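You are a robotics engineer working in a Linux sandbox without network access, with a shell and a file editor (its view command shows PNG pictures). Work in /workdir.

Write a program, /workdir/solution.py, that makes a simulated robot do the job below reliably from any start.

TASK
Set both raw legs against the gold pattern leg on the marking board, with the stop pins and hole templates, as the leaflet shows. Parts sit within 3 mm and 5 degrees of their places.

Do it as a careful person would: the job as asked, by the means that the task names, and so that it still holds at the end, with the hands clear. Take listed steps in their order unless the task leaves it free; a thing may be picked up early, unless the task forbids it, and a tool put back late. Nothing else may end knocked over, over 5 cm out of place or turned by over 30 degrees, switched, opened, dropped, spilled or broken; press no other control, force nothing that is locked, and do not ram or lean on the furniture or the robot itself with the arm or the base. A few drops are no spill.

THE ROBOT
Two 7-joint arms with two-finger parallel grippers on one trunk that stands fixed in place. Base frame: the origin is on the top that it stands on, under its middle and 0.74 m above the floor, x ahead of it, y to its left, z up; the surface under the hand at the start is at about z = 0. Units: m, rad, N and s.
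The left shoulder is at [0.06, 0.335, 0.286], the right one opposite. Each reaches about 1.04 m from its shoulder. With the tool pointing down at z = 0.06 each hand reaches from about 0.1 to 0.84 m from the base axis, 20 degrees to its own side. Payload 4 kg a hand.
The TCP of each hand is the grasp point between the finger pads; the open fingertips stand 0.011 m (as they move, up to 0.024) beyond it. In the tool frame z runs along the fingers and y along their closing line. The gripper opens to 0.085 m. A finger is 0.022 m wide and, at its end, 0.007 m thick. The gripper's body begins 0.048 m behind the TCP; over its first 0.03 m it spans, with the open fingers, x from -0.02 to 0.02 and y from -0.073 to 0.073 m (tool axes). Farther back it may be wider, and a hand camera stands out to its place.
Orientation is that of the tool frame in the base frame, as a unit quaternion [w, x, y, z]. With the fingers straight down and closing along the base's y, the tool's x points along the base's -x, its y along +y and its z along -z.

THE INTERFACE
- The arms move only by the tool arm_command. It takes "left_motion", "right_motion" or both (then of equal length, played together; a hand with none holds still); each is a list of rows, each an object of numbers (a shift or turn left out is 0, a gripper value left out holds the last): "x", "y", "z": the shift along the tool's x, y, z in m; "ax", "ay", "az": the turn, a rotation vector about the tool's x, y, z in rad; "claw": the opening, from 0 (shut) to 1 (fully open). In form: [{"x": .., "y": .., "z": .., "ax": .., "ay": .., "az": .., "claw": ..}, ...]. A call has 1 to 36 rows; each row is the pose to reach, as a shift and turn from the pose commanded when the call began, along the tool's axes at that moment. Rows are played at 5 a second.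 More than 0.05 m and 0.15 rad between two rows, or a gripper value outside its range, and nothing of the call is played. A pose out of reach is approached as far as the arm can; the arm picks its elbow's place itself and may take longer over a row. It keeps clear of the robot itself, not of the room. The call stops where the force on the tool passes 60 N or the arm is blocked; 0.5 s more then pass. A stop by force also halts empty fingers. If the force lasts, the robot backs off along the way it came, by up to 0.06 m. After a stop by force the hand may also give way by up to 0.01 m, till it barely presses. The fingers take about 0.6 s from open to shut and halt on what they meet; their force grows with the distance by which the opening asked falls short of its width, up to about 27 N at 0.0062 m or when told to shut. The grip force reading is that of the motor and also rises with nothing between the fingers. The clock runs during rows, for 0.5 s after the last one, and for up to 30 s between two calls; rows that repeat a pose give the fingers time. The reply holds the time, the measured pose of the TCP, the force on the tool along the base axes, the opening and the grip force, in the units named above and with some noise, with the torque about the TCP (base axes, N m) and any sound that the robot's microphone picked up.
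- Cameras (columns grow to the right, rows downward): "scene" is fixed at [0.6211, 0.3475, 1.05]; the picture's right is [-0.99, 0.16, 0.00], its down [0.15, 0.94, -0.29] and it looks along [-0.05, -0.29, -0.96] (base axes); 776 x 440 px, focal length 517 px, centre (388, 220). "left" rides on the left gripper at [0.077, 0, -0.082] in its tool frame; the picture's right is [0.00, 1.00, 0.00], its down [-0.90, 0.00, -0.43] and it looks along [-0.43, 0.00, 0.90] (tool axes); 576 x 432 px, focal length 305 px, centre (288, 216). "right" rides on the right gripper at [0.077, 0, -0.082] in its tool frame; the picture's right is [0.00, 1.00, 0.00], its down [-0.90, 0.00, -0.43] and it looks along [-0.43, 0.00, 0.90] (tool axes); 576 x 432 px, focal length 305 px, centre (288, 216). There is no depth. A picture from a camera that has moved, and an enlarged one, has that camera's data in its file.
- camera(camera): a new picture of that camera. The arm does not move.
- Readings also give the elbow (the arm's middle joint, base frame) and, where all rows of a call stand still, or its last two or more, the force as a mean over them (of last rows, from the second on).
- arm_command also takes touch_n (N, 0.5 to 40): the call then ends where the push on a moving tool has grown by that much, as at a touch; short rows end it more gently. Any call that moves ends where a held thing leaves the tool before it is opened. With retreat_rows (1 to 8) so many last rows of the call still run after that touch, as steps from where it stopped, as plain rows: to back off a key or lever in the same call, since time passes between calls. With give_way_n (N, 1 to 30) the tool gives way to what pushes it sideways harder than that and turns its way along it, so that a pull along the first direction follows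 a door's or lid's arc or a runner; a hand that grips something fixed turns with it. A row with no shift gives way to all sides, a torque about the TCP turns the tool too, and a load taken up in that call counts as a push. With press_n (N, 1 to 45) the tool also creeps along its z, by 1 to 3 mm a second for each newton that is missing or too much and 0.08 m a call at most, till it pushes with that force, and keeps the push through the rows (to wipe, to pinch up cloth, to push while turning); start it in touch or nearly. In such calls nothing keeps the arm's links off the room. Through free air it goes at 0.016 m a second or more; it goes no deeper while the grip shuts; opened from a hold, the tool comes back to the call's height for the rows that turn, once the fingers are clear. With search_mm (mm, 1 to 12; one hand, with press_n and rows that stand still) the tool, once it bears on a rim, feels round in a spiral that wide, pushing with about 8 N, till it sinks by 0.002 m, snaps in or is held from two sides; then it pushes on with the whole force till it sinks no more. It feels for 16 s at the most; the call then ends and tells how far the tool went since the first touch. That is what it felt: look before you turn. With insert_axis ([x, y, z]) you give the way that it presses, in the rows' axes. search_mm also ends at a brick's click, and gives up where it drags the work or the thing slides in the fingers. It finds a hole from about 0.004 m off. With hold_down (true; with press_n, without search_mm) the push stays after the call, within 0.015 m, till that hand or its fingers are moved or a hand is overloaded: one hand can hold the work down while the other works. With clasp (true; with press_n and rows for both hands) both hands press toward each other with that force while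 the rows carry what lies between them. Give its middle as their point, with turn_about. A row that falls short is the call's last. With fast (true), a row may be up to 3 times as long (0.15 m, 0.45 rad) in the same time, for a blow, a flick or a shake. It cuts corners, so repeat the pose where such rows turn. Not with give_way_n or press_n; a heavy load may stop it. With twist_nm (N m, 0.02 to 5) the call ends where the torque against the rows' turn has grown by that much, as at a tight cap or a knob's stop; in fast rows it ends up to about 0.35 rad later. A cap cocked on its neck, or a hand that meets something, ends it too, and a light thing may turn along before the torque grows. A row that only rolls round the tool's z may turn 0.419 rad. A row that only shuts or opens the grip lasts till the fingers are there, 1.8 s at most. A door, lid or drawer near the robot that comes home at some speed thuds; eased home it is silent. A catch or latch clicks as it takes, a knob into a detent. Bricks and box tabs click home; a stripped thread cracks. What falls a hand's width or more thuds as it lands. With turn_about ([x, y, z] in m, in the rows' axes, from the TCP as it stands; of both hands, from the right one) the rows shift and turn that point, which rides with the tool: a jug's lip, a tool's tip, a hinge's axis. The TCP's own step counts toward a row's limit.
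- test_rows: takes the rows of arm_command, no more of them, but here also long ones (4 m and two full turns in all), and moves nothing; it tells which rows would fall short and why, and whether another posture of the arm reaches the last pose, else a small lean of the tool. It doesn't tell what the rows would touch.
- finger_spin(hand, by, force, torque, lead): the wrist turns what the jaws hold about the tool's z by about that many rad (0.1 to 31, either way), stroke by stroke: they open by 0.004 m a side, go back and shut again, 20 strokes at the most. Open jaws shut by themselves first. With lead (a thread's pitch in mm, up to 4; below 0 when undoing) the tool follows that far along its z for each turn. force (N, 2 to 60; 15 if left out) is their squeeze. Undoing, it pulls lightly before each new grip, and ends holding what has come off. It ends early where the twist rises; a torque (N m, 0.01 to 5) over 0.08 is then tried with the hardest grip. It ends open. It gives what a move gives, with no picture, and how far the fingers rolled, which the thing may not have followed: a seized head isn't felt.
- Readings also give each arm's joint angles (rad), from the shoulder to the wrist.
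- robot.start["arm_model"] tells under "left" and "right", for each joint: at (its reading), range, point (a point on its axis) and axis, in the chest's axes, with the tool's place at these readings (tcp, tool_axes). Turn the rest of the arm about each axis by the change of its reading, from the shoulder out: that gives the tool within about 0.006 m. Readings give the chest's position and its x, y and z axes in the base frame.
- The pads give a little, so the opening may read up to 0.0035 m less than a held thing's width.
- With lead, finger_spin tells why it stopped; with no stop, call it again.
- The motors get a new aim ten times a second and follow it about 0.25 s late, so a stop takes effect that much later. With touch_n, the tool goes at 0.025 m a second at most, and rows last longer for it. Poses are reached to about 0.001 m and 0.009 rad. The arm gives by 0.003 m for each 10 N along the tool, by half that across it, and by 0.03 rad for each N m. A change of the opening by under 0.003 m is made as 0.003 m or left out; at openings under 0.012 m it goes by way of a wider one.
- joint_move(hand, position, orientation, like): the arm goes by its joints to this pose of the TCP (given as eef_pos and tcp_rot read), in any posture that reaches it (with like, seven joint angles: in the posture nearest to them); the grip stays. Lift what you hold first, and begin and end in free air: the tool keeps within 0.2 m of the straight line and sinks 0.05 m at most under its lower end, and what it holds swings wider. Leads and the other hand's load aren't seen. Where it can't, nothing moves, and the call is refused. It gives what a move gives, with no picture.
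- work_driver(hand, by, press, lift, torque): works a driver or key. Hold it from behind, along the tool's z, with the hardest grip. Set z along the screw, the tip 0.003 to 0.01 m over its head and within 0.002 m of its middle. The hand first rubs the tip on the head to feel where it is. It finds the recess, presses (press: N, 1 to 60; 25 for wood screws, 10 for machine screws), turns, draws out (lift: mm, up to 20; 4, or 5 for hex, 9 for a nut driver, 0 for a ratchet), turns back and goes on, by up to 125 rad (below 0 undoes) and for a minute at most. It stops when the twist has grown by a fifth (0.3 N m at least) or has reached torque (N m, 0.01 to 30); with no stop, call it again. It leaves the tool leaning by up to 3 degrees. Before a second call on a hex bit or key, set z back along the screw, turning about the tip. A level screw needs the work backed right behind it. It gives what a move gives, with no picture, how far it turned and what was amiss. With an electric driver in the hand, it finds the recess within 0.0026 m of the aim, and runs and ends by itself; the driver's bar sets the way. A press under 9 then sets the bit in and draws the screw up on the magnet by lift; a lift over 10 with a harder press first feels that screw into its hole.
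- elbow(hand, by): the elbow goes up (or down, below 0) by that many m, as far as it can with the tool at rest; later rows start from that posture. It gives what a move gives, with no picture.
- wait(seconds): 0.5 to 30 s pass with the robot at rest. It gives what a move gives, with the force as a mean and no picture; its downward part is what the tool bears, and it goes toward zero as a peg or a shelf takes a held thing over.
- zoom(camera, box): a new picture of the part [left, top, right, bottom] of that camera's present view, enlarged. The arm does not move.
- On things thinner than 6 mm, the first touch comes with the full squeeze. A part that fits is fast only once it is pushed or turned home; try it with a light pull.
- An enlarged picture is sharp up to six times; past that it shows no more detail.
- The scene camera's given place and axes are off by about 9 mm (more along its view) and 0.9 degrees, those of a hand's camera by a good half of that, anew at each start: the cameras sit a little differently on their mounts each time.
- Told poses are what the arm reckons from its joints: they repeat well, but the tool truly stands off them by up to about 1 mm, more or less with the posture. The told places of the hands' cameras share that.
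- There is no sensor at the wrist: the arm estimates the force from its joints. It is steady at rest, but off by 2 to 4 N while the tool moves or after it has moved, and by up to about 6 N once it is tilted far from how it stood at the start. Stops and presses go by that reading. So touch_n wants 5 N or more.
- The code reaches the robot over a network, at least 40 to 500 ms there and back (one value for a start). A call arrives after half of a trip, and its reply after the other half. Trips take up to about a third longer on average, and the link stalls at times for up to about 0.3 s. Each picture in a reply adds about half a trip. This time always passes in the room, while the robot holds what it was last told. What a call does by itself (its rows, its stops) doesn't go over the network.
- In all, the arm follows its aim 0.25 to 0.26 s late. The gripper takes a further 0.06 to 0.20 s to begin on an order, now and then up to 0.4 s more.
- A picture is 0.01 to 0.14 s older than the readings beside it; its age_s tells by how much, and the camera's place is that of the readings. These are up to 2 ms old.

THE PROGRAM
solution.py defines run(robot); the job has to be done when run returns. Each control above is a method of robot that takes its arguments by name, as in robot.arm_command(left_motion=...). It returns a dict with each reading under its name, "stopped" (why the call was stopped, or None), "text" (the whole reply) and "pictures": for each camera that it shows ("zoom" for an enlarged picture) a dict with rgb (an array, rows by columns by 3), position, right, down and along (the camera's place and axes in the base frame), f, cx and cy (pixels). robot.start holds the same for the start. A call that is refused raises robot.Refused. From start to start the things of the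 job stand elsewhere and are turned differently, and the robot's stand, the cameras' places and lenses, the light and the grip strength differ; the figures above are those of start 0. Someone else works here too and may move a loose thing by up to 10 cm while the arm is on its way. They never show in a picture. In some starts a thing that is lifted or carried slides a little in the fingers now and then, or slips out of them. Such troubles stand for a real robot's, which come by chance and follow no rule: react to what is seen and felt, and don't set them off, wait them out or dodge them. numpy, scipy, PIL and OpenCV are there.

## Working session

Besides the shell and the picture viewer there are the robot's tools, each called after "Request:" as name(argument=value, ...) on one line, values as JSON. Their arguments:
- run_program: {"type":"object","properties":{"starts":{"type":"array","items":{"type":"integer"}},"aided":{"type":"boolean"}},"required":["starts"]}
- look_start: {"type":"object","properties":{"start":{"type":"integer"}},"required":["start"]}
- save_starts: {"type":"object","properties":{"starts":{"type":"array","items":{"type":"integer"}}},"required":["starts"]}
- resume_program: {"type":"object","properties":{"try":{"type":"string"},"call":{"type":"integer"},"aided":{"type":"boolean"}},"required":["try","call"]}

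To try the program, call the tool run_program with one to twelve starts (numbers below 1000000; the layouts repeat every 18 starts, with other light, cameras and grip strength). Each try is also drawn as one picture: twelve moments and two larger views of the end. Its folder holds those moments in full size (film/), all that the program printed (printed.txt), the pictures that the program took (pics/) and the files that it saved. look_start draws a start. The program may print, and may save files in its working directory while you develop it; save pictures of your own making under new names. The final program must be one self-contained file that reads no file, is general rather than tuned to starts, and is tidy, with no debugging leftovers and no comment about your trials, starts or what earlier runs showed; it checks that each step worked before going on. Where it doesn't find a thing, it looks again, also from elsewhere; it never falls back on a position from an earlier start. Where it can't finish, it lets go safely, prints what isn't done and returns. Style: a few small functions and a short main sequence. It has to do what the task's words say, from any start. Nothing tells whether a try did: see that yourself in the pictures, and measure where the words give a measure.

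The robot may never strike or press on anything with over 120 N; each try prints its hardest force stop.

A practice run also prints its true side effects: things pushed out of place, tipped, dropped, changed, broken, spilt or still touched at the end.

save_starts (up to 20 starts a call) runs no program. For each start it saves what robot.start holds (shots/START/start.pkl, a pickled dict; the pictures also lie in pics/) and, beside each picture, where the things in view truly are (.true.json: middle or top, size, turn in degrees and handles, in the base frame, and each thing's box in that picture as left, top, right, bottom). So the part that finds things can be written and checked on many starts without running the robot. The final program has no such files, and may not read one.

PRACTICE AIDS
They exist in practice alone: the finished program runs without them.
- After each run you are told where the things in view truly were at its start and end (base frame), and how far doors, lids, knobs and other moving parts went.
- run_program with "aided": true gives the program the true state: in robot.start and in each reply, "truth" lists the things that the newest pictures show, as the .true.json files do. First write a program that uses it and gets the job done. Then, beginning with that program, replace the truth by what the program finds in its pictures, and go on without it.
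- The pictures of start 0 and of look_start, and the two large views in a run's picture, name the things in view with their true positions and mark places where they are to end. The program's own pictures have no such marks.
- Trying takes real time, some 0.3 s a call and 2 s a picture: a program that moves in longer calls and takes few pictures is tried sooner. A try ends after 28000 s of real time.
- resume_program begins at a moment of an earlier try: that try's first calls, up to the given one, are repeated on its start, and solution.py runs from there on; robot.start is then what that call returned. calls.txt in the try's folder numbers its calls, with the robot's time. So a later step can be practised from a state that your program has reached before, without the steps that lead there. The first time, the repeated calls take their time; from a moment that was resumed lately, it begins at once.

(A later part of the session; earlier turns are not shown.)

```bash
cd /workdir && cat src/50_arm.py src/60_bench.py
```

```text
# ---------------------------------------------------------------- one arm

class Arm:
    def __init__(self, robot, side):
        self.robot, self.side = robot, side
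        points = np.array(robot.start["arm_model"][side]["point"]) + robot.start["chest position"]
        self.shoulder = np.r_[points[0, :2], points[1, 2]]
        self.mount, self.wood = np.eye(4), wood_tone(robot.start["pictures"][side]["rgb"])
        self.load = None            # what the fingers hold, with its pose in the tool frame
        self.tried = []             # the tool poses of its grips since a part was last seated; others are preferred
        self.board_views, self.parked = [], False
        self.read(robot.start)

    def read(self, reply):
        turn = Rotation.from_quat(np.roll(reply[f"{self.side}_tcp_rot"], -1)).as_rotvec()
        self.tool = pose(reply[f"{self.side}_eef_pos"], turn)
        self.gap, self.elbow = reply[f"{self.side}_finger_gap"], np.array(reply[f"{self.side}_elbow"])

    def call(self, control, **arguments):
        """Use a control of the robot; tell whether it ran to its end."""
        try:
            reply = control(**arguments)
        except self.robot.Refused:
            return False
        self.read(reply)
        self.parked = False
        return not reply["stopped"]

    def play(self, rows, **options):
        gap = self.gap
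        arrived = self.call(self.robot.arm_command, **{f"{self.side}_motion": rows}, **options)
        if self.load and self.gap < max(gap, 0.008) - 4 * MM:
            name, self.load = self.load.kind.name, None
            raise Trouble(f"the {name} slipped out of the fingers")
        return arrived

    def follow(self, way, **options):
        """Go through the poses and come to rest, with the elbow kept up; tell whether nothing stopped the hand."""
        for part in np.array_split(way, len(way) // (14 if self.load else 8) + 1):
            if not self.load and min(self.tool[2, 3], *part[:, 2, 3]) > ALOFT and self.swing(part[-1]):
                continue
            steps = inv(self.tool) @ np.vstack([part, part[[-1, -1]]])
            rows = [dict(zip(("x", "y", "z", "ax", "ay", "az"), map(float, np.r_[step[:3, 3], turn_of(step)])))
                    for step in steps]
            if not self.play(rows, **options):
                return False
            if not options and norm(self.elbow - posture(self.shoulder, self.tool[None])[1]) > 0.06:
                self.call(self.robot.elbow, hand=self.side, by=0.3)
        return True

    def slide(self, goal, step=0.01, **options):
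        return self.follow(between(self.tool, goal, step, 0.05), **options)

    def set_gap(self, gap):
        self.play([{"claw": float(np.clip(gap / 0.085, 0, 1))}] * 3)

    def swing(self, tool):
        """Bring the arm by its joints, in free air, to that pose in the posture that the plans count on."""
        signs = (-1, 1, 1, 1, 1, 1, 1) if self.side == "left" else (1, 1, -1, 1, -1, 1, -1)
        like = posture(self.shoulder, tool[None])[0][0] * signs
        turn = np.roll(Rotation.from_matrix(tool[:3, :3]).as_quat(), 1)
        return self.call(self.robot.joint_move, hand=self.side, position=tool[:3, 3].tolist(),
                         orientation=turn.tolist(), like=like.tolist())

    def body(self):
        """The arm where it is now, as something for the other arm to keep clear of."""
        wrist = apply(self.tool, (0, 0, -WRIST_TO_TCP))[0]
        cube = box(*[(-0.05, 0.05)] * 3)
        links = [np.vstack([a + cube, b + cube]) for a, b in [(self.shoulder, self.elbow), (self.elbow, wrist)]]
        hand = apply(self.tool, box((-0.05, 0.1), (-0.075, 0.075), (-0.36, 0.025)))
        return Thing(Kind("arm", Shape([piece / MM for piece in links + [hand]], bit=1000)), np.eye(4))

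    def view_of(self, picture):
        return View(picture, self.mount, self.wood, Thing(hand_in_view(round(self.gap, 3)), self.tool))

    def picture(self):
        return self.view_of(self.robot.camera(camera=self.side)["pictures"][self.side])

    def close_up(self, view, points, spare):
        """An enlarged picture of those points of the view, with so much to spare around them."""
        pixels, spare = view.pixels(points).clip(0, view.size), spare * view.scale(points.mean(0))
        low, high = pixels.min(0) - spare, pixels.max(0) + spare
        half = view.size / 2 * np.clip(((high - low) / view.size).max(), 1 / 6, 1)
        middle = ((low + high) / 2).clip(half, view.size - half)
        frame = np.r_[middle - half, middle + half].round().astype(int).tolist()
        return self.view_of(self.robot.zoom(camera=self.side, box=frame)["pictures"]["zoom"])

    def pictures(self, *things):
        """The whole view, and a close one of the lower parts of the things."""
        view = self.picture()
        return [view, self.close_up(view, lower_parts(*things), 0.012)]


# ---------------------------------------------------------------- finding things

SURE = 0.45
LOOKOUTS = [(0.2, 0), (0, -0.3), (0, 0.3), (-0.15, -0.2), (0.05, -0.45), (-0.1, 0.2), (0.1, 0.4), (-0.1, 0)]


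def any_side():
    return RANDOM.uniform(0, 2 * np.pi)


class Bench:
    """The two arms and what is known of the things around them."""

    def __init__(self, robot):
        self.arms = [Arm(robot, "left"), Arm(robot, "right")]
        self.wanted = {LEAFLET: 1, GOLD: 1, RAW: 2, BLOCK: 1, TEMPLATE: 2, PIN: 2}
        self.things = [Thing(STAND, np.eye(4))]
        self.board = None
        self.seated = {}            # the part of each step that is done
        self.thorough = False       # whether things may lie askew or on each other

    def besides(self, thing):
        return [other for other in self.things if other is not thing]

    def loose(self):
        return [thing for thing in self.things if thing.kind in self.wanted and thing not in self.seated.values()]

    def missing(self, kind):
        return self.wanted[kind] > sum(thing.kind is kind for thing in self.things)

    def other(self, arm):
        return self.arms[arm is self.arms[0]]

    def travel(self, arm, *goals):
        """Move the hand, with what it holds, clear of everything to the first goal that it can get to."""
        things = self.things + [self.other(arm).body()]
        free = np.array(goals)[np.isfinite(effort(arm.shoulder, np.array(goals), arm.gap, things, arm.load))]
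        for goal in free[:8]:
            way, _ = find_way(arm.shoulder, arm.tool, goal, arm.gap, things, arm.load)
            if way is not None:
                break
        else:
            raise Trouble("there is no free way")
        if not arm.follow(way) or difference(arm.tool, goal)[0] > 0.01:
            raise Trouble("the arm did not get there")

    def park(self, arm):
        """Fold the arm up, as far to its own side as there is room."""
        if not arm.parked:
            self.travel(arm, *[pose(arm.shoulder) @ spin(z=heading) @ pose((0.25, 0, 0.15)) @ spin(x=180)
                               for heading in np.sign(arm.shoulder[1]) * np.arange(90, -31, -15)])
            arm.parked = True

    def look_at(self, point, arms=None, side=None, height=0.43):
        """Bring a camera to that height over the point, if wished from that side; return its arm."""
        turns = np.array([spin(180, tilt, yaw) for tilt, yaw in product(range(-30, 61, 15), range(0, 360, 20))])
        cameras = turns @ CAMERA
        sights = cameras[:, :3, 2]
        lengths = height / -np.minimum(sights[:, 2], -0.1)
        tools = shifted(turns, point - lengths[:, None] * sights - cameras[:, :3, 3])
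        wish = unit(np.r_[(0, 0) if side is None else -0.6 * np.array([np.cos(side), np.sin(side)]), -1])
        costs = {arm: effort(arm.shoulder, tools, 0.085, self.things) + 3 * norm(sights - wish, axis=1)
                 + norm(tools[:, :3, 3] - arm.shoulder, axis=1) + 0.15 * norm(turn_of(inv(arm.tool) @ tools), axis=1)
                 + 0.3 * arm.parked for arm in arms or self.arms}
        arm = min(costs, key=lambda arm: costs[arm].min())
        if self.board:
            self.park(self.other(arm))
        self.travel(arm, *tools[np.argsort(costs[arm])[:40:2]])
        return arm

    def has_room(self, view, thing):
        """Whether the thing is neither inside a known one nor just the picture of one of its kind over again."""
        others = [other for other in self.things
                  if (thing.kind, other.kind) != (PIN, BLOCK) and other.kind not in (WALL, LEAFLET)]
        behind = view.eye + 1.5 * (apply(thing.pose, thing.kind.shape.inner) - view.eye)
        own = view.shows(behind, [other for other in others if other.kind is thing.kind]).sum()
        return own > 0.4 * view.shows(behind, []).sum() and all(
            norm(thing.middle - other.middle) > 0.012
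            and other.kind.shape.distance(apply(inv(other.pose), thing.skin)).min() > -4 * MM for other in others)

    def settled(self, view, thing):
        """The thing, fitted with any tilt and moved along the line of sight till it lies on something."""
        for first in (6 * MM, 3 * MM, 2 * MM):
            shifts = np.arange(-0.05, 0.02, MM)[:, None] * unit(thing.middle - view.eye)
            touching = clearance((thing.skin + shifts[:, None]) @ np.eye(3, 4), self.things) < 0
            thing = refine([view], thing.moved(pose(shifts[touching.argmax()])), self.things, FALLEN, first)
        return thing

    def identify(self, arm, view, kind, spot, rests):
        """The thing of that kind near the spot, or None."""
        reach = 0.012 + kind.shape.radius / 3
        close = arm.close_up(view, spot[None], kind.shape.radius + reach)
        floor = self.floor_under(spot[None])[0] * (rests is kind.rests)
        candidates, step = search(close, kind, raised(rests, floor), spot, reach, self.things)
        fitted = [refine([close], thing, self.things, RESTING if self.board else UNSURE, step) for thing in candidates]
        fallen = [self.settled(close, thing) for thing in fitted if self.thorough]
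        marks = {thing: quality(close, thing, self.things, 0.5) - 0.1 * (thing in fallen) for thing in fitted + fallen}
        return max((thing for thing in marks if marks[thing] > SURE and self.has_room(close, thing)), default=None,
                   key=lambda thing: marks[thing] + 0.15 * right_way_round(close, thing))

    def locate(self, views, thing):
        """Measure anew where a loose thing is; tell whether it shows there."""
        at_rest = any(np.allclose(thing.pose[2], rest[2], atol=5e-4) for rest in thing.kind.rests)
        found = refine(views, thing, self.things, RESTING if at_rest else ASKEW, 3 * MM)
        seen = max(quality(view, found, self.besides(thing)) for view in views) > SURE
        if seen:
            thing.pose = found.pose
        return seen

    def place_of(self, step):
        return Thing(step.kind, self.board.pose @ step.place)

    def drift(self, views, part, without=None):
        """How the board with its seated parts shows moved in these pictures, near the part."""
        group = [self.board] + [thing for thing in self.seated.values() if thing is not without]
        return offset(views, group, self.besides(without) + [part], BOLTED, 3 * MM, pose(part.middle))

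    def sight_seat(self, arm, view, step):
        """The part that a close look shows at or near the step's place, or None, and whether it sits well."""
        part, known = self.place_of(step), self.seated.get(step)
        views = [view, arm.close_up(view, lower_parts(part), 0.012)]
        drift = self.drift(views, part, known)
        found = refine(views, part.moved(drift), self.besides(known), ASKEW, 3 * MM)
        if max(quality(view, found, self.besides(known)) for view in views) < SURE:
            return None, False
        found = found.moved(inv(drift))
        near = norm((found.middle - part.middle) * (1, 1, 0.35)) < 2.5 * MM
        return found, near and difference(found.pose, part.pose)[1] < np.radians(4)

    def seat(self, step):
        self.seated[step] = self.place_of(step)
        self.things.append(self.seated[step])
        for arm in self.arms:
            arm.tried.clear()

    def floor_under(self, points):
        """The height of the board under the points that are over it, and zero for the others."""
        if not self.board:
            return np.zeros(len(points))
        return 0.016 * (abs(apply(inv(self.board.pose), points)[:, :2]).max(1) < 0.12)

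    def could_be_at(self, kind, spot):
        x, y, _ = apply(inv(self.board.pose), spot)[0]
        free = self.thorough or clearance(np.r_[spot[:2], 0.012, 0][None], self.things) > 6 * MM
        return free and (0.15 < x < 0.45 if kind is LEAFLET else -0.4 < x < 0.33) and abs(y) < 0.62

    def detect(self, arm, centre):
        """Bring what is known of the things around the centre up to date with the arm's camera."""
        view = arm.picture()
        for thing in self.loose():
            if (view.shows(thing.skin, self.besides(thing)).mean() > 0.8 and not self.locate([view], thing)
                    and not self.locate([arm.close_up(view, thing.skin, 0.012)], thing)):
                self.things.remove(thing)
        for step in STEPS:
            if step not in self.seated and self.missing(step.kind) and quality(view, self.place_of(step), self.things) > 0.2:
                part, sits = self.sight_seat(arm, view, step)
                if sits:
                    self.seat(step)
                elif part and self.has_room(view, part):
                    self.things.append(part)
        for kind in filter(self.missing, self.wanted):
            places = [(spot, kind.rests) for spot in spots(view, kind, centre, self.things, self.floor_under)
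                      if self.could_be_at(kind, spot)]
            if kind is PIN:
                places = [(hole, [pose((0, 0, 0.008))]) for block in self.things if block.kind is BLOCK
                          for hole in apply(block.pose, [(-0.025, 0, 0.03), (0.025, 0, 0.03)])] + places
            for spot, rests in places[:8]:
                if self.missing(kind) and view.shows(spot[None], self.things)[0]:
                    self.things += filter(None, [self.identify(arm, view, kind, spot, rests)])

    def survey(self, first, side=None):
        """Look at the first point, and then over the bench from ever other sides till every thing is found."""
        centres = [first * (1, 1, 0)] * (3 if self.thorough else 1)
        for turn, centre in enumerate([*centres, *apply(self.board.pose, np.array(2 * LOOKOUTS) @ np.eye(2, 3))]):
            self.thorough |= turn > len(LOOKOUTS)
            with suppress(Trouble):
                self.detect(self.look_at(centre, side=side), centre)
            if not any(map(self.missing, self.wanted)):
                break
            side = any_side() if self.thorough or turn > 2 else None
        self.wanted.update({kind: 0 for kind in (LEAFLET, BLOCK) if self.missing(kind)})
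        self.thorough = True

    def find_anew(self, arm, part):
        """Raise the hand clear of where the part was let go, and see where it and all others are now."""
        self.things.append(part)
        with suppress(Trouble):
            self.look_at(part.middle * (1, 1, 0), [arm])
        self.things.remove(part)
        self.inspect()
        self.survey(part.middle, any_side())

    def inspect(self):
        """Look at the seated parts, from all sides if need be, and forget those that never show in their seats."""
        doubtful = list(self.seated)
        for side in (None, *any_side() + np.pi * np.array([0, 1, 0.5, 1.5])):
            if doubtful:
                with suppress(Trouble):
                    arm = self.look_at(self.board.middle, side=side)
                    view = arm.picture()
                    doubtful = [step for step in doubtful if not self.sight_seat(arm, view, step)[1]]
        for step in doubtful:
            self.things.remove(self.seated.pop(step))

    def find_board(self):
        for arm in self.arms:
            arm.slide(raised(arm.tool, max(0.37 - arm.tool[2, 3], 0)), 0.025)
            arm.swing(pose(arm.tool[:3, 3]) @ spin(x=180))
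        arm = self.arms[0]
        for x, y in [(0.38, 0.0), (0.45, 0.1), (0.3, 0.2), (0.35, -0.1)]:
            view = self.look_at(np.array([x, y, 0]), [arm], side=np.pi / 2).picture()
            for spot in spots(view, BOARD, np.array([0.4, 0, 0]), self.things, self.floor_under)[:2]:
                self.board = self.identify(arm, view, BOARD, spot, BOARD.rests)
                if self.board:
                    self.board.pose = pose(self.board.pose[:3, 3] * (1, 1, 0), turn_of(self.board.pose) * (0, 0, 1))
                    shoulders = apply(inv(self.board.pose), [arm.shoulder for arm in self.arms])
                    wall = self.board.pose @ pose((max(0.42, shoulders[:, 0].max() + 0.105), 0, 0))
                    self.things += [self.board, Thing(WALL, wall)]
                    return
        raise Trouble("the marking board is not to be seen")

    def calibrate(self, arm, height):
        """Learn from more pictures of the board, taken from two sides, how the camera sits on the hand."""
        views, first = arm.board_views, self.board.pose
        toward = np.arctan2(*(arm.shoulder - self.board.middle)[1::-1])
        for side in (-1.4, 1.4):
            self.look_at(self.board.middle, [arm], toward + side, height)
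            views.append(arm.close_up(arm.picture(), self.board.skin, 0.02))

        def scene(x):
            for view in views:
                view.pose = view.told @ arm.mount @ pose(x[:3], x[3:6])
            return [(view, Thing(BOARD, first @ pose((x[6], x[7], 0), (0, 0, x[8])))) for view in views]

        x = fit(scene, [0.004, 0.004, 0.007, 0.01, 0.01, 0.01, 0.01, 0.01, 0.02], self.things, 8 * MM)
        self.board.pose = scene(x)[0][1].pose
        arm.mount = arm.mount @ pose(x[:3], x[3:6])
```

```bash
cd /workdir && cat src/70_job.py; cat devhook.py; cat tplan.py; cat dev.py
```

```text
# ---------------------------------------------------------------- the job

HOVER = 22 * MM
PROBES = [(0, 0), (1.5, 0), (-1.5, 0), (0, 1.5), (0, -1.5), (3, 0), (-3, 0)]    # mm along and across the line of sight


def over(bench, step, goal, height, aside):
    """A pose so high over the rim of the step's seat at the goal, and so many of the step's biases aside."""
    return shifted(raised(goal, step.kind.sink + height), bench.board.pose[:3, :3] @ step.bias * aside * MM)


def way_cost(bench, move, limit):
    """What it costs to carry the thing as the move says; infinite if there is no way within the limit."""
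    shoulder, things, load = move.arm.shoulder, bench.besides(move.thing), Thing(move.thing.kind, inv(move.grip.pose))
    with suppress(Trouble):
        start = raised(lift_off(shoulder, move.tool, move.grip.width, things, load), LIFT)
        end = over(bench, move.step, move.goal, HOVER, 12) if move.step else raised(move.goal, LIFT)
        return find_way(shoulder, start, end @ move.grip.pose, move.grip.width, things, load, 15 * limit)[1] / 15
    return np.inf


def choose(bench, step):
    """The easiest move of a loose part to the step's place, or else to a spot where it can be taken anew."""
    goal, parts = bench.place_of(step).pose, [thing for thing in bench.loose() if thing.kind is step.kind]
    for aim, count in [(step, 0), (None, 60), (None, 200)]:
        spots, best, least = free_spots(step.kind, bench.things, bench.board, count), None, np.inf
        options = [replace(move, step=aim) for part in parts
                   for move in islice(moves(bench.arms, part, goal, bench.besides(part), spots), 8)]
        for move in sorted(options, key=lambda move: move.cost):
            cost = move.cost + way_cost(bench, move, least - move.cost)
            if cost < least:
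                best, least = move, cost
        if best:
            return best
    bench.things = [thing for thing in bench.things if thing not in parts]
    raise Trouble(f"no {step.kind.name} can be brought to its place")


def approach(bench, move):
    move.arm.tried.append(move.tool)
    bench.park(bench.other(move.arm))
    move.arm.set_gap(move.grip.width + FINGER_ROOM)
    bench.travel(move.arm, move.tool @ BACK_OFF)


def take(bench, move):
    """Close in on the thing in stages, looking at it before each, and grip it."""
    arm, thing = move.arm, move.thing
    bench.things.remove(thing)
    for ahead in (pose((0, 0, -0.035)), np.eye(4)):
        if not bench.locate(arm.pictures(thing), thing):
            raise Trouble(f"the {thing.kind.name} is not where it was")
        arm.slide(move.tool @ ahead, 0.005, touch_n=10)
        if difference(arm.tool, move.tool @ ahead)[0] > 3.5 * MM:
            raise Trouble(f"the fingers did not get to the {thing.kind.name}")
    arm.set_gap(0)
    if abs(arm.gap - move.grip.width) > 4.5 * MM:
        raise Trouble(f"the fingers missed the {thing.kind.name}")
    arm.load = thing.moved(inv(arm.tool))


def lift(bench, move):
    """Take up the load's weight, draw it in if it stands too far out for the arm's strength, and raise it."""
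    arm = move.arm
    start = lift_off(arm.shoulder, arm.tool, arm.gap, bench.things, arm.load)
    move.thing.pose = start @ arm.load.pose
    corners = [arm.tool, raised(arm.tool, 8 * MM), raised(start, 8 * MM), raised(start, LIFT)]
    if not arm.follow(np.vstack([between(a, b, 0.006, 0.05) for a, b in pairwise(corners)])):
        raise Trouble(f"the {move.thing.kind.name} did not come up")


def sight_load(bench, arm, goal):
    """Measure how the load sits in the fingers, where it may have slid or turned; return the pictures if they show it."""
    held = arm.load.moved(arm.tool)
    views = arm.pictures(held, Thing(held.kind, goal))
    held, mark = best_fit(views, held, bench.things, HELD, arm.tool)
    if mark > SURE:
        arm.load = held.moved(inv(arm.tool))
        return views


def insert(bench, move):
    """Carry the load to its place and lower it by sight and touch till it is in its seat."""
    arm, sink = move.arm, move.step.kind.sink

    def seen_goal():
        views = sight_load(bench, arm, move.goal)
        if not views:
            raise Trouble(f"the {move.step.name} does not sit in the fingers as it should")
        return bench.drift(views, arm.load.moved(arm.tool)) @ move.goal

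    def lower(goal, height, aside, pace):
        arm.slide(over(bench, move.step, goal, height, aside) @ inv(arm.load.pose), pace, touch_n=15)

    bench.travel(arm, over(bench, move.step, move.goal, HOVER, 12) @ inv(arm.load.pose))
    across = arm.tool[:3, 1] * (1, 1, 0)
    for probe in np.array(PROBES) * MM @ [np.cross(across, (0, 0, 1)), across]:
        lower(seen_goal(), 8 * MM, 6, 0.005)
        goal = shifted(seen_goal(), probe)
        lower(goal, 3.5 * MM, 6, 0.003)
        lower(goal, 3.5 * MM, 1, 0.003)
        lower(goal, -4 * MM - sink, 1, 0.002)
        if (arm.tool @ arm.load.pose)[2, 3] < goal[2, 3] + 3 * MM + sink / 5:
            return
        lower(goal, 12 * MM, 1, 0.005)
    raise Trouble(f"the {move.step.name} does not go down")


def hover(bench, arm, goal):
    """Bring the load level just over a free spot."""
    bench.travel(arm, raised(goal, LIFT) @ inv(arm.load.pose))
    sight_load(bench, arm, goal)
    arm.slide(raised(goal, 8 * MM) @ inv(arm.load.pose), 0.005, touch_n=10)


def touch_down(arm):
    height = arm.load.moved(arm.tool).skin[:, 2].min()
    arm.slide(raised(arm.tool, -height - 8 * MM), 0.002, touch_n=10)


def put_back(bench, move):
    """Set down what the hand still holds, where it came from if there is a way."""
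    arm = move.arm
    with suppress(Trouble):
        if arm.load:
            arm.set_gap(0)
            hover(bench, arm, move.thing.pose)
    with suppress(Trouble):
        if arm.load:
            touch_down(arm)


def let_go(move):
    """Open the fingers and draw them back; return the part as it was last between them."""
    arm = move.arm
    part = arm.load.moved(arm.tool) if arm.load else Thing(move.thing.kind, arm.tool @ inv(move.grip.pose))
    arm.load = None
    arm.set_gap(move.grip.width + FINGER_ROOM)
    arm.slide(arm.tool @ BACK_OFF, 0.008)
    return part


def carry_out(bench, move):
    """Take the part, put it down and see what came of it."""
    arm, step = move.arm, move.step
    approach(bench, move)
    try:
        take(bench, move)
        lift(bench, move)
        if step:
            insert(bench, move)
        else:
            hover(bench, arm, move.goal)
            touch_down(arm)
    except Trouble as trouble:
        print(f"Trying again: {trouble}")
        put_back(bench, move)
        step = None
    part = let_go(move)
    if not step:
        bench.find_anew(arm, part)
        return
    bench.seat(step)
    if not bench.sight_seat(arm, arm.picture(), step)[1]:
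        bench.inspect()


def work_on(bench, step):
    """Look where the parts are now, and move one toward the step's place."""
    nearest = min((thing.middle for thing in bench.loose() if thing.kind is step.kind), default=bench.board.middle,
                  key=lambda middle: norm(middle - bench.board.middle))
    bench.survey((2 * nearest + bench.board.middle) / 3)
    if step not in bench.seated:
        carry_out(bench, choose(bench, step))


def do_steps(bench):
    """Work through the steps in order, till a look from above shows all parts in their seats."""
    turns = dict.fromkeys(STEPS, 12)
    while step := next((step for step in STEPS if step not in bench.seated), None):
        if not turns[step]:
            raise Trouble(f"the {step.name} could not be seated")
        turns[step] -= 1
        try:
            work_on(bench, step)
            if len(bench.seated) == len(STEPS):
                bench.inspect()
        except Trouble as trouble:
            print(f"Trying again: {trouble}")


def run(robot):
    bench = Bench(robot)
    try:
        bench.find_board()
        for arm in bench.arms:
            bench.calibrate(arm, 0.43)
        bench.survey(apply(bench.board.pose, (0.25, 0, 0))[0])
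        for arm in bench.arms:
            with suppress(Trouble):
                bench.calibrate(arm, 0.16)
        do_steps(bench)
    except Trouble as trouble:
        print(f"Stopped: {trouble}. Not done:", ", ".join(step.name for step in STEPS if step not in bench.seated))
    for arm in bench.arms:
        with suppress(Trouble):
            bench.park(arm)


# ==== DEV
import pickle as _pk, time as _time, traceback as _tb
np.set_printoptions(precision=3,suppress=True,linewidth=200)
_log=open("log.txt","w") if __name__!="solution" else None
_print=print
def print(*a):
    _print(*a,file=_log,flush=True)
    if len(a)==1 and ': ' in a[0] or str(a[0]).startswith('Stopped'): _print(*a)
_n=[0]; _G=[0]; _B=[]; _calls=[0]
_hv=hand_in_view
def hand_in_view(g): _G[0]=g; return _hv(g)
_vi=View.__init__
def _init(self,picture,mount,wood,hand):
    _vi(self,picture,mount,wood,hand); _n[0]+=1; self.n=_n[0]; self.rgb=picture['rgb']; _calls[0]+=1
    cv2.imwrite('p%03d.jpg'%self.n,picture['rgb'][:,:,::-1],[1,95])
    b=_B[0]
    _pk.dump(dict(pic={k:v for k,v in picture.items() if k!='rgb'},mount=mount,wood=wood,tool=hand.pose,gap=_G[0],truth=_T[0],things=[(t.kind.name,t.pose) for t in b.things],
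      load=[(a.load.kind.name,a.tool@a.load.pose) for a in b.arms if a.load]),open('p%03d.pk'%self.n,'wb'))
View.__init__=_init
_bi=Bench.__init__
_T=[None]
class _Rob:
    def __init__(s,r): s.r=r
    def __getattr__(s,n):
        f=getattr(s.r,n)
        if n not in ('camera','zoom'): return f
        def g(**k):
            r=f(**k); _T[0]=r.get('truth') or _T[0]; return r
        return g
def _binit(self,robot): _bi(self,_Rob(robot)); _B.append(self)
def _tru(th):
    T=_T[0]; T=T.get('things',[]) if isinstance(T,dict) else T
    c=[t for t in T or [] if t['name']==th.kind.name and 'centre' in t]
    if not c: return ''
    t=min(c,key=lambda t:norm(t['centre']-th.middle)); e=(th.middle-t['centre'])*1000
    return '[%s err %s y%.0f t%.0f]'%('TRUE' if norm(e)<9 else 'FALSE',e.round(0),t.get('yaw',0),t.get('tilt',0))
Bench.__init__=_binit
def _desc(th):
    p=th.pose; return '%s %s yaw %.1f tilt %.1f'%(th.kind.name,(th.middle*1000).round(1),np.degrees(np.arctan2(p[1,0],p[0,0])),np.degrees(np.arccos(min(1,p[2,2]))))
def _d(a,b,m):
    return '%s mm %s deg'%(((apply(b,m)-apply(a,m))[0]*1000).round(1),np.degrees(turn_of(b@inv(a))).round(1))
_q=quality; _Q=[]; _FITS=[]
def quality(view,thing,things,*a):
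    q=_q(view,thing,things,*a); _Q.append((q,view.n,thing)); _FITS.append((view.n,thing.kind.name,thing.pose.copy(),q)); return q
def _qs(): return ' '.join('p%d:%.2f'%(n,q) for q,n,_ in _Q)
def _wrap(owner,name,after,before=None):
    f=getattr(owner,name) if owner else globals()[name]
    def g(*a,**k):
        _Q.clear(); t=_time.process_time(); s=before(*a) if before else None
        try: r=f(*a,**k)
        except Trouble as e: print('  !!',name,e,_qs()); raise
        after(r,s,_time.process_time()-t,*a,**k); return r
    if owner: setattr(owner,name,g)
    else: globals()[name]=g
def _ident(r,s,t,self,arm,view,kind,spot,rests):
    b=max(_Q,key=lambda e:e[0]) if _Q else None
    print('    identify',kind.name,(spot*1000).round(),'p%d/%d'%(view.n,_n[0]),'OK '+_desc(r)+_tru(r) if r else 'no',np.round(sorted([e[0] for e in _Q])[::-1][:4],2))
_wrap(Bench,'identify',_ident)
_wrap(Bench,'locate',lambda r,s,t,self,views,th: print('    locate','ok' if r else 'LOST',_desc(th),_d(s,th.pose,th.kind.shape.middle),_qs(),_tru(th)),lambda self,v,th:th.pose.copy())
_wrap(Bench,'travel',lambda r,s,t,self,arm,*g: print('  travel',arm.side,(arm.tool[:3,3]*1000).round(),'tilt %.0f'%np.degrees(np.arccos(min(1,-arm.tool[2,2]))),'elbow %.0f'%(1000*norm(arm.elbow-posture(arm.shoulder,arm.tool[None])[1][0])),'j',np.round(arm.last[arm.side+'_joint angles'],1),'t',arm.last['time'],'call',_calls[0],'cpu %.1f'%t))
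_wrap(Bench,'calibrate',lambda r,s,t,self,arm,h: print("calib",arm.side,(arm.mount[:3,3]*1000).round(1),(turn_of(arm.mount)*1000).round(1),_desc(self.board),'wood',arm.wood.round(2)))
_rd=Arm.read
def _read(self,reply): self.last=reply; return _rd(self,reply)
Arm.read=_read
def _call(self,control,**a):
    try: reply=control(**a)
    except self.robot.Refused as e: print('    REFUSED',e); return False
    was=self.tool; _calls[0]+=1; self.read(reply); s=self.side; self.parked=False
    if 'like' in a:
        d=difference(pose(a['position'],Rotation.from_quat(np.roll(a['orientation'],-1)).as_rotvec()),self.tool); dj=np.abs(np.subtract(a['like'],reply[s+'_joint angles'])).max()
        if d[0]>0.006 or d[1]>0.04 or dj>0.3: print('      SWING off #%d'%_calls[0],np.round(d,3),np.round(a['like'],2),reply[s+'_joint angles'])
    if s+'_motion' in a:
        r=a[s+'_motion'][-1]; aim=was@pose([r.get(k,0) for k in 'xyz'],[r.get(k,0) for k in ('ax','ay','az')]); d=difference(aim,self.tool)
        if not reply['stopped'] and (d[0]>0.006 or d[1]>0.04): print('      SHORT #%d'%_calls[0],np.round(d,3),'j',reply[s+'_joint angles'],'model',posture(self.shoulder,aim[None])[0][0].round(2),reply['text'][:200].replace('\n',' '))
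    if reply['stopped'] or 'touch_n' in a or 'press_n' in a or 'claw' in a.get(s+'_motion',[{}])[0]:
        print('      #%d'%_calls[0],(self.tool[:3,3]*1000).round(1),'F',reply[s+'_force'],'gap %.1f'%(self.gap*1000),'STOP '+reply['stopped'] if reply['stopped'] else '')
    for l in reply['text'].split('\n'):
        if 'sound' in l.lower() or 'heard' in l.lower(): print('      SOUND',l)
    return not reply['stopped']
Arm.call=_call
def _ch(r,s,t,bench,step):
    m,direct=r,r.step; tl=lambda T:round(np.degrees(np.arccos(min(1,-T[2,2]))))
    print('CHOOSE',step.name,'direct' if direct else 'detour to %s'%_desc(Thing(step.kind,m.goal)),m.arm.side,_desc(m.thing),'cost %.1f tilt %d/%d w%d'%(m.cost,tl(m.thing.pose@m.grip.pose),tl(m.goal@m.grip.pose),m.grip.width*1000),'cpu %.1f'%t)
_wrap(None,'choose',_ch)
_wrap(None,'take',lambda *a:None); _wrap(None,'lift',lambda r,s,t,b,m: print('    lifted',(m.arm.tool[:3,3]*1000).round(1),'drag %.0f'%(1000*norm((m.thing.middle-s))),'F',m.arm.last[m.arm.side+'_force']),lambda b,m:m.thing.middle); _wrap(None,'insert',lambda *a:None)
def _si(r,s,t,bench,arm,goal):
    now=arm.tool@arm.load.pose
    print('    sight load' if r else '    sight FAILED',_d(arm.tool@s,now,np.zeros(3)),'to go',_d(now,goal,np.zeros(3)),_qs(),_tru(Thing(arm.load.kind,now)))
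_wrap(None,'sight_load',_si,lambda bench,arm,g:arm.load.pose.copy())
_rf=refine; _R=[0]
def refine(views,thing,*a):
    r=_rf(views,thing,*a); _R[0]=_d(thing.pose,r.pose,thing.kind.shape.middle); return r
_wrap(Bench,'sight_seat',lambda r,s,t,bench,arm,view,step:print('SEAT',step.name,'YES' if r[1] else 'NO',_R[0],_qs()))
_run=run
def run(robot):
    try: _run(robot)
    except Exception as e: print(_tb.format_exc()); _print('EXC',repr(e))
    print('END cpu',_time.process_time(),'board',_B[0].board and _desc(_B[0].board))
    _pk.dump(_FITS,open('fits.pk','wb'))
import time,sys
from lib import *
import lib,lay
KINDS={k.name:k for k in (GOLD,RAW,PIN,TEMPLATE,BLOCK,LEAFLET)}
def from_truth(t):
    k=KINDS[t['name']]; c=np.array(t['centre'])
    if k is LEAFLET: return Thing(k,pose(np.r_[c[:2],0])@spin(z=t['yaw']+90))
    R=spin(z=t['yaw'])@spin(y=t['tilt']); 
    h={GOLD:.089,RAW:.089,PIN:.028,TEMPLATE:.011,BLOCK:.011}[k]
    return Thing(k,pose(c)@R@pose((0,0,-h)))
class A:
    def __init__(s,n,y): s.tried=[]; s.side=n; s.shoulder=np.array([.06,y,.286])
import pickle,cv2
BD={6:(.2924,-.1478),9:(.35,.011),11:(.283,-.24),15:(.344,-.243),0:(.556,.005),5:(.508,-.043)}
def board_of(s):
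    if s in BD: return pose(np.r_[BD[s],0])@spin(z=-90 if s in(0,5) else 0)
    st=pickle.load(open(f'shots/{s}/start.pkl','rb')); p=st['pictures']['scene']
    im=np.log(p['rgb'].astype('f4')+8); a=im[...,0]-im[...,2]
    m=(cv2.GaussianBlur(a,(0,0),1)<-0.25).astype('u1'); n,l,stt,c=cv2.connectedComponentsWithStats(m); k=1+stt[1:,4].argmax()
    v,u=np.nonzero(l==k); d=np.outer((u-p['cx'])/p['f'],p['right'])+np.outer((v-p['cy'])/p['f'],p['down'])+p['along']
    X=p['position']+d*((0.016-p['position'][2])/d[:,2:]); lo,hi=np.percentile(X,[0.3,99.7],axis=0)
    return pose(np.r_[(lo+hi)[:2]/2,0])@spin(z=-90 if s in(0,5) else 0)
def bench_of(s):
    b=Bench.__new__(Bench); b.arms=[A('left',.33),A('right',-.33)]
    b.wanted={LEAFLET: 1, GOLD: 1, RAW: 2, BLOCK: 1, TEMPLATE: 2, PIN: 2}; b.seated={}; b.setbacks=0
    b.board=Thing(BOARD,board_of(s))
    b.things=[b.board,Thing(WALL,b.board.pose@pose((0.44 if s in (0,5) else 0.42,0,0))),Thing(STAND,np.eye(4))]+[from_truth(t) for t in lay.things(s)]
    return b
tl=lambda T:round(np.degrees(np.arccos(min(1,-T[2,2]))))
def do(b,st,say=print,limit=5):
    for k in range(limit):
        t=time.time()
        try: m=choose(b,st)
        except Trouble: say('   %-20s NONE t %.0f'%(st.name,time.time()-t)); return 0
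        t=time.time()-t
        ld=Thing(st.kind,inv(m.grip.pose)); s,e=np.array([raised(m.thing.pose,LIFT),over(b,m.step,m.goal,HOVER,12) if m.step else raised(m.goal,LIFT)])@m.grip.pose
        lo=lift_off(m.arm.shoulder,m.tool,m.grip.width,b.besides(m.thing),ld); s=raised(lo,LIFT); drag=difference(lo,m.tool)[0]
        way,c=find_way(m.arm.shoulder,s,e,m.grip.width,b.besides(m.thing),ld)
        say('   %-20s %s %-5s cost %.1f tilt %d/%d w%d'%(st.name,'direct' if m.step else 'detour',m.arm.side,m.cost,tl(m.thing.pose@m.grip.pose),tl(m.goal@m.grip.pose),m.grip.width*1000),'way',None if way is None else (len(way),int(1000*apply(way,ld.skin)[...,2].min(1).max()),int(c)),'t %.1f'%t,'DRAG %d'%(drag*1000) if drag else '')
        m.thing.pose=m.goal
        if m.step: b.seated[st]=m.thing; return k+1
    return 0
if __name__=='__main__':
  for s in map(int,sys.argv[1:]) if sys.argv[1:] else range(18):
    b=bench_of(s); print('== layout',s,b.board.pose[:2,3].round(3),flush=True)
    for st in STEPS:
        if any(p.kind is st.kind for p in b.loose()): do(b,st)
from lib import *
import lib,pickle,glob,time,json
from mont import mont
np.set_printoptions(precision=3,suppress=True,linewidth=170)
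def rundir(run): return sorted(glob.glob('runs/%s*'%run),key=len)[0]
def load(f): return pickle.load(open(f,'rb'))
def draw(view,rgb,things,others=(),col=(0,255,0),scale=1):
    im=np.ascontiguousarray(rgb[:,:,::-1]); im=cv2.resize(im,None,fx=scale,fy=scale,interpolation=cv2.INTER_CUBIC)
    for th in things:
        b=view.outline(th,list(others)); s=th.kind.shape
        if not len(b): continue
        e=(view.pixels(apply(th.pose,s.at[b]+0.6*s.half[b]*[[[-1]],[[1]]]))+.5)*scale-.5
        for p,q in zip(*e): cv2.line(im,tuple((p*16).astype(int)),tuple((q*16).astype(int)),col,1,cv2.LINE_AA,4)
    return im
def txt(im,t): cv2.putText(im,t,(4,16),0,0.55,(0,0,0),3); cv2.putText(im,t,(4,16),0,0.55,(0,255,255),1); return im
def desc(th):
    p=th.pose; return '%s %s yaw %.1f tilt %.1f'%(th.kind.name,(th.middle*1000).round(1),np.degrees(np.arctan2(p[1,0],p[0,0])),np.degrees(np.arccos(min(1,p[2,2]))))
KINDS={k.name:k for k in (GOLD,RAW,PIN,TEMPLATE,BLOCK,LEAFLET,BOARD,WALL,STAND)}
def rec(run,n):
    d=rundir(run); r=load('%s/p%03d.pk'%(d,n)); p=r['pic']; p['rgb']=cv2.imread('%s/p%03d.jpg'%(d,n))[:,:,::-1]
    v=View(p,r['mount'],r['wood'],Thing(hand_in_view(r['gap']),r['tool'])); v.rgb=p['rgb']
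    return v,[Thing(KINDS[k],P) for k,P in r['things']]
def show(run,ns,cols=3,scale=1,out='v/a.png',plain=False):
    d=rundir(run); F=load(d+'/fits.pk'); ims=[]
    for n in ns:
        v,th=rec(run,n); fs=[f for f in F if f[0]==n]
        best={}
        for f in fs:
            key=(f[1],)+tuple((f[2][:2,3]/0.08).round())
            if key not in best or f[3]>best[key][3]: best[key]=f
        T=[Thing(KINDS[f[1]],f[2]) for f in best.values()]
        oth=[t for t in th if all(t.kind is not x.kind or norm(t.middle-x.middle)>0.02 for x in T)]
        ims.append(txt(draw(v,v.rgb,[] if plain else T,oth,scale=scale),'p%d '%n+' '.join('%.2f'%f[3] for f in best.values())))
    mont(out,ims,cols)
```

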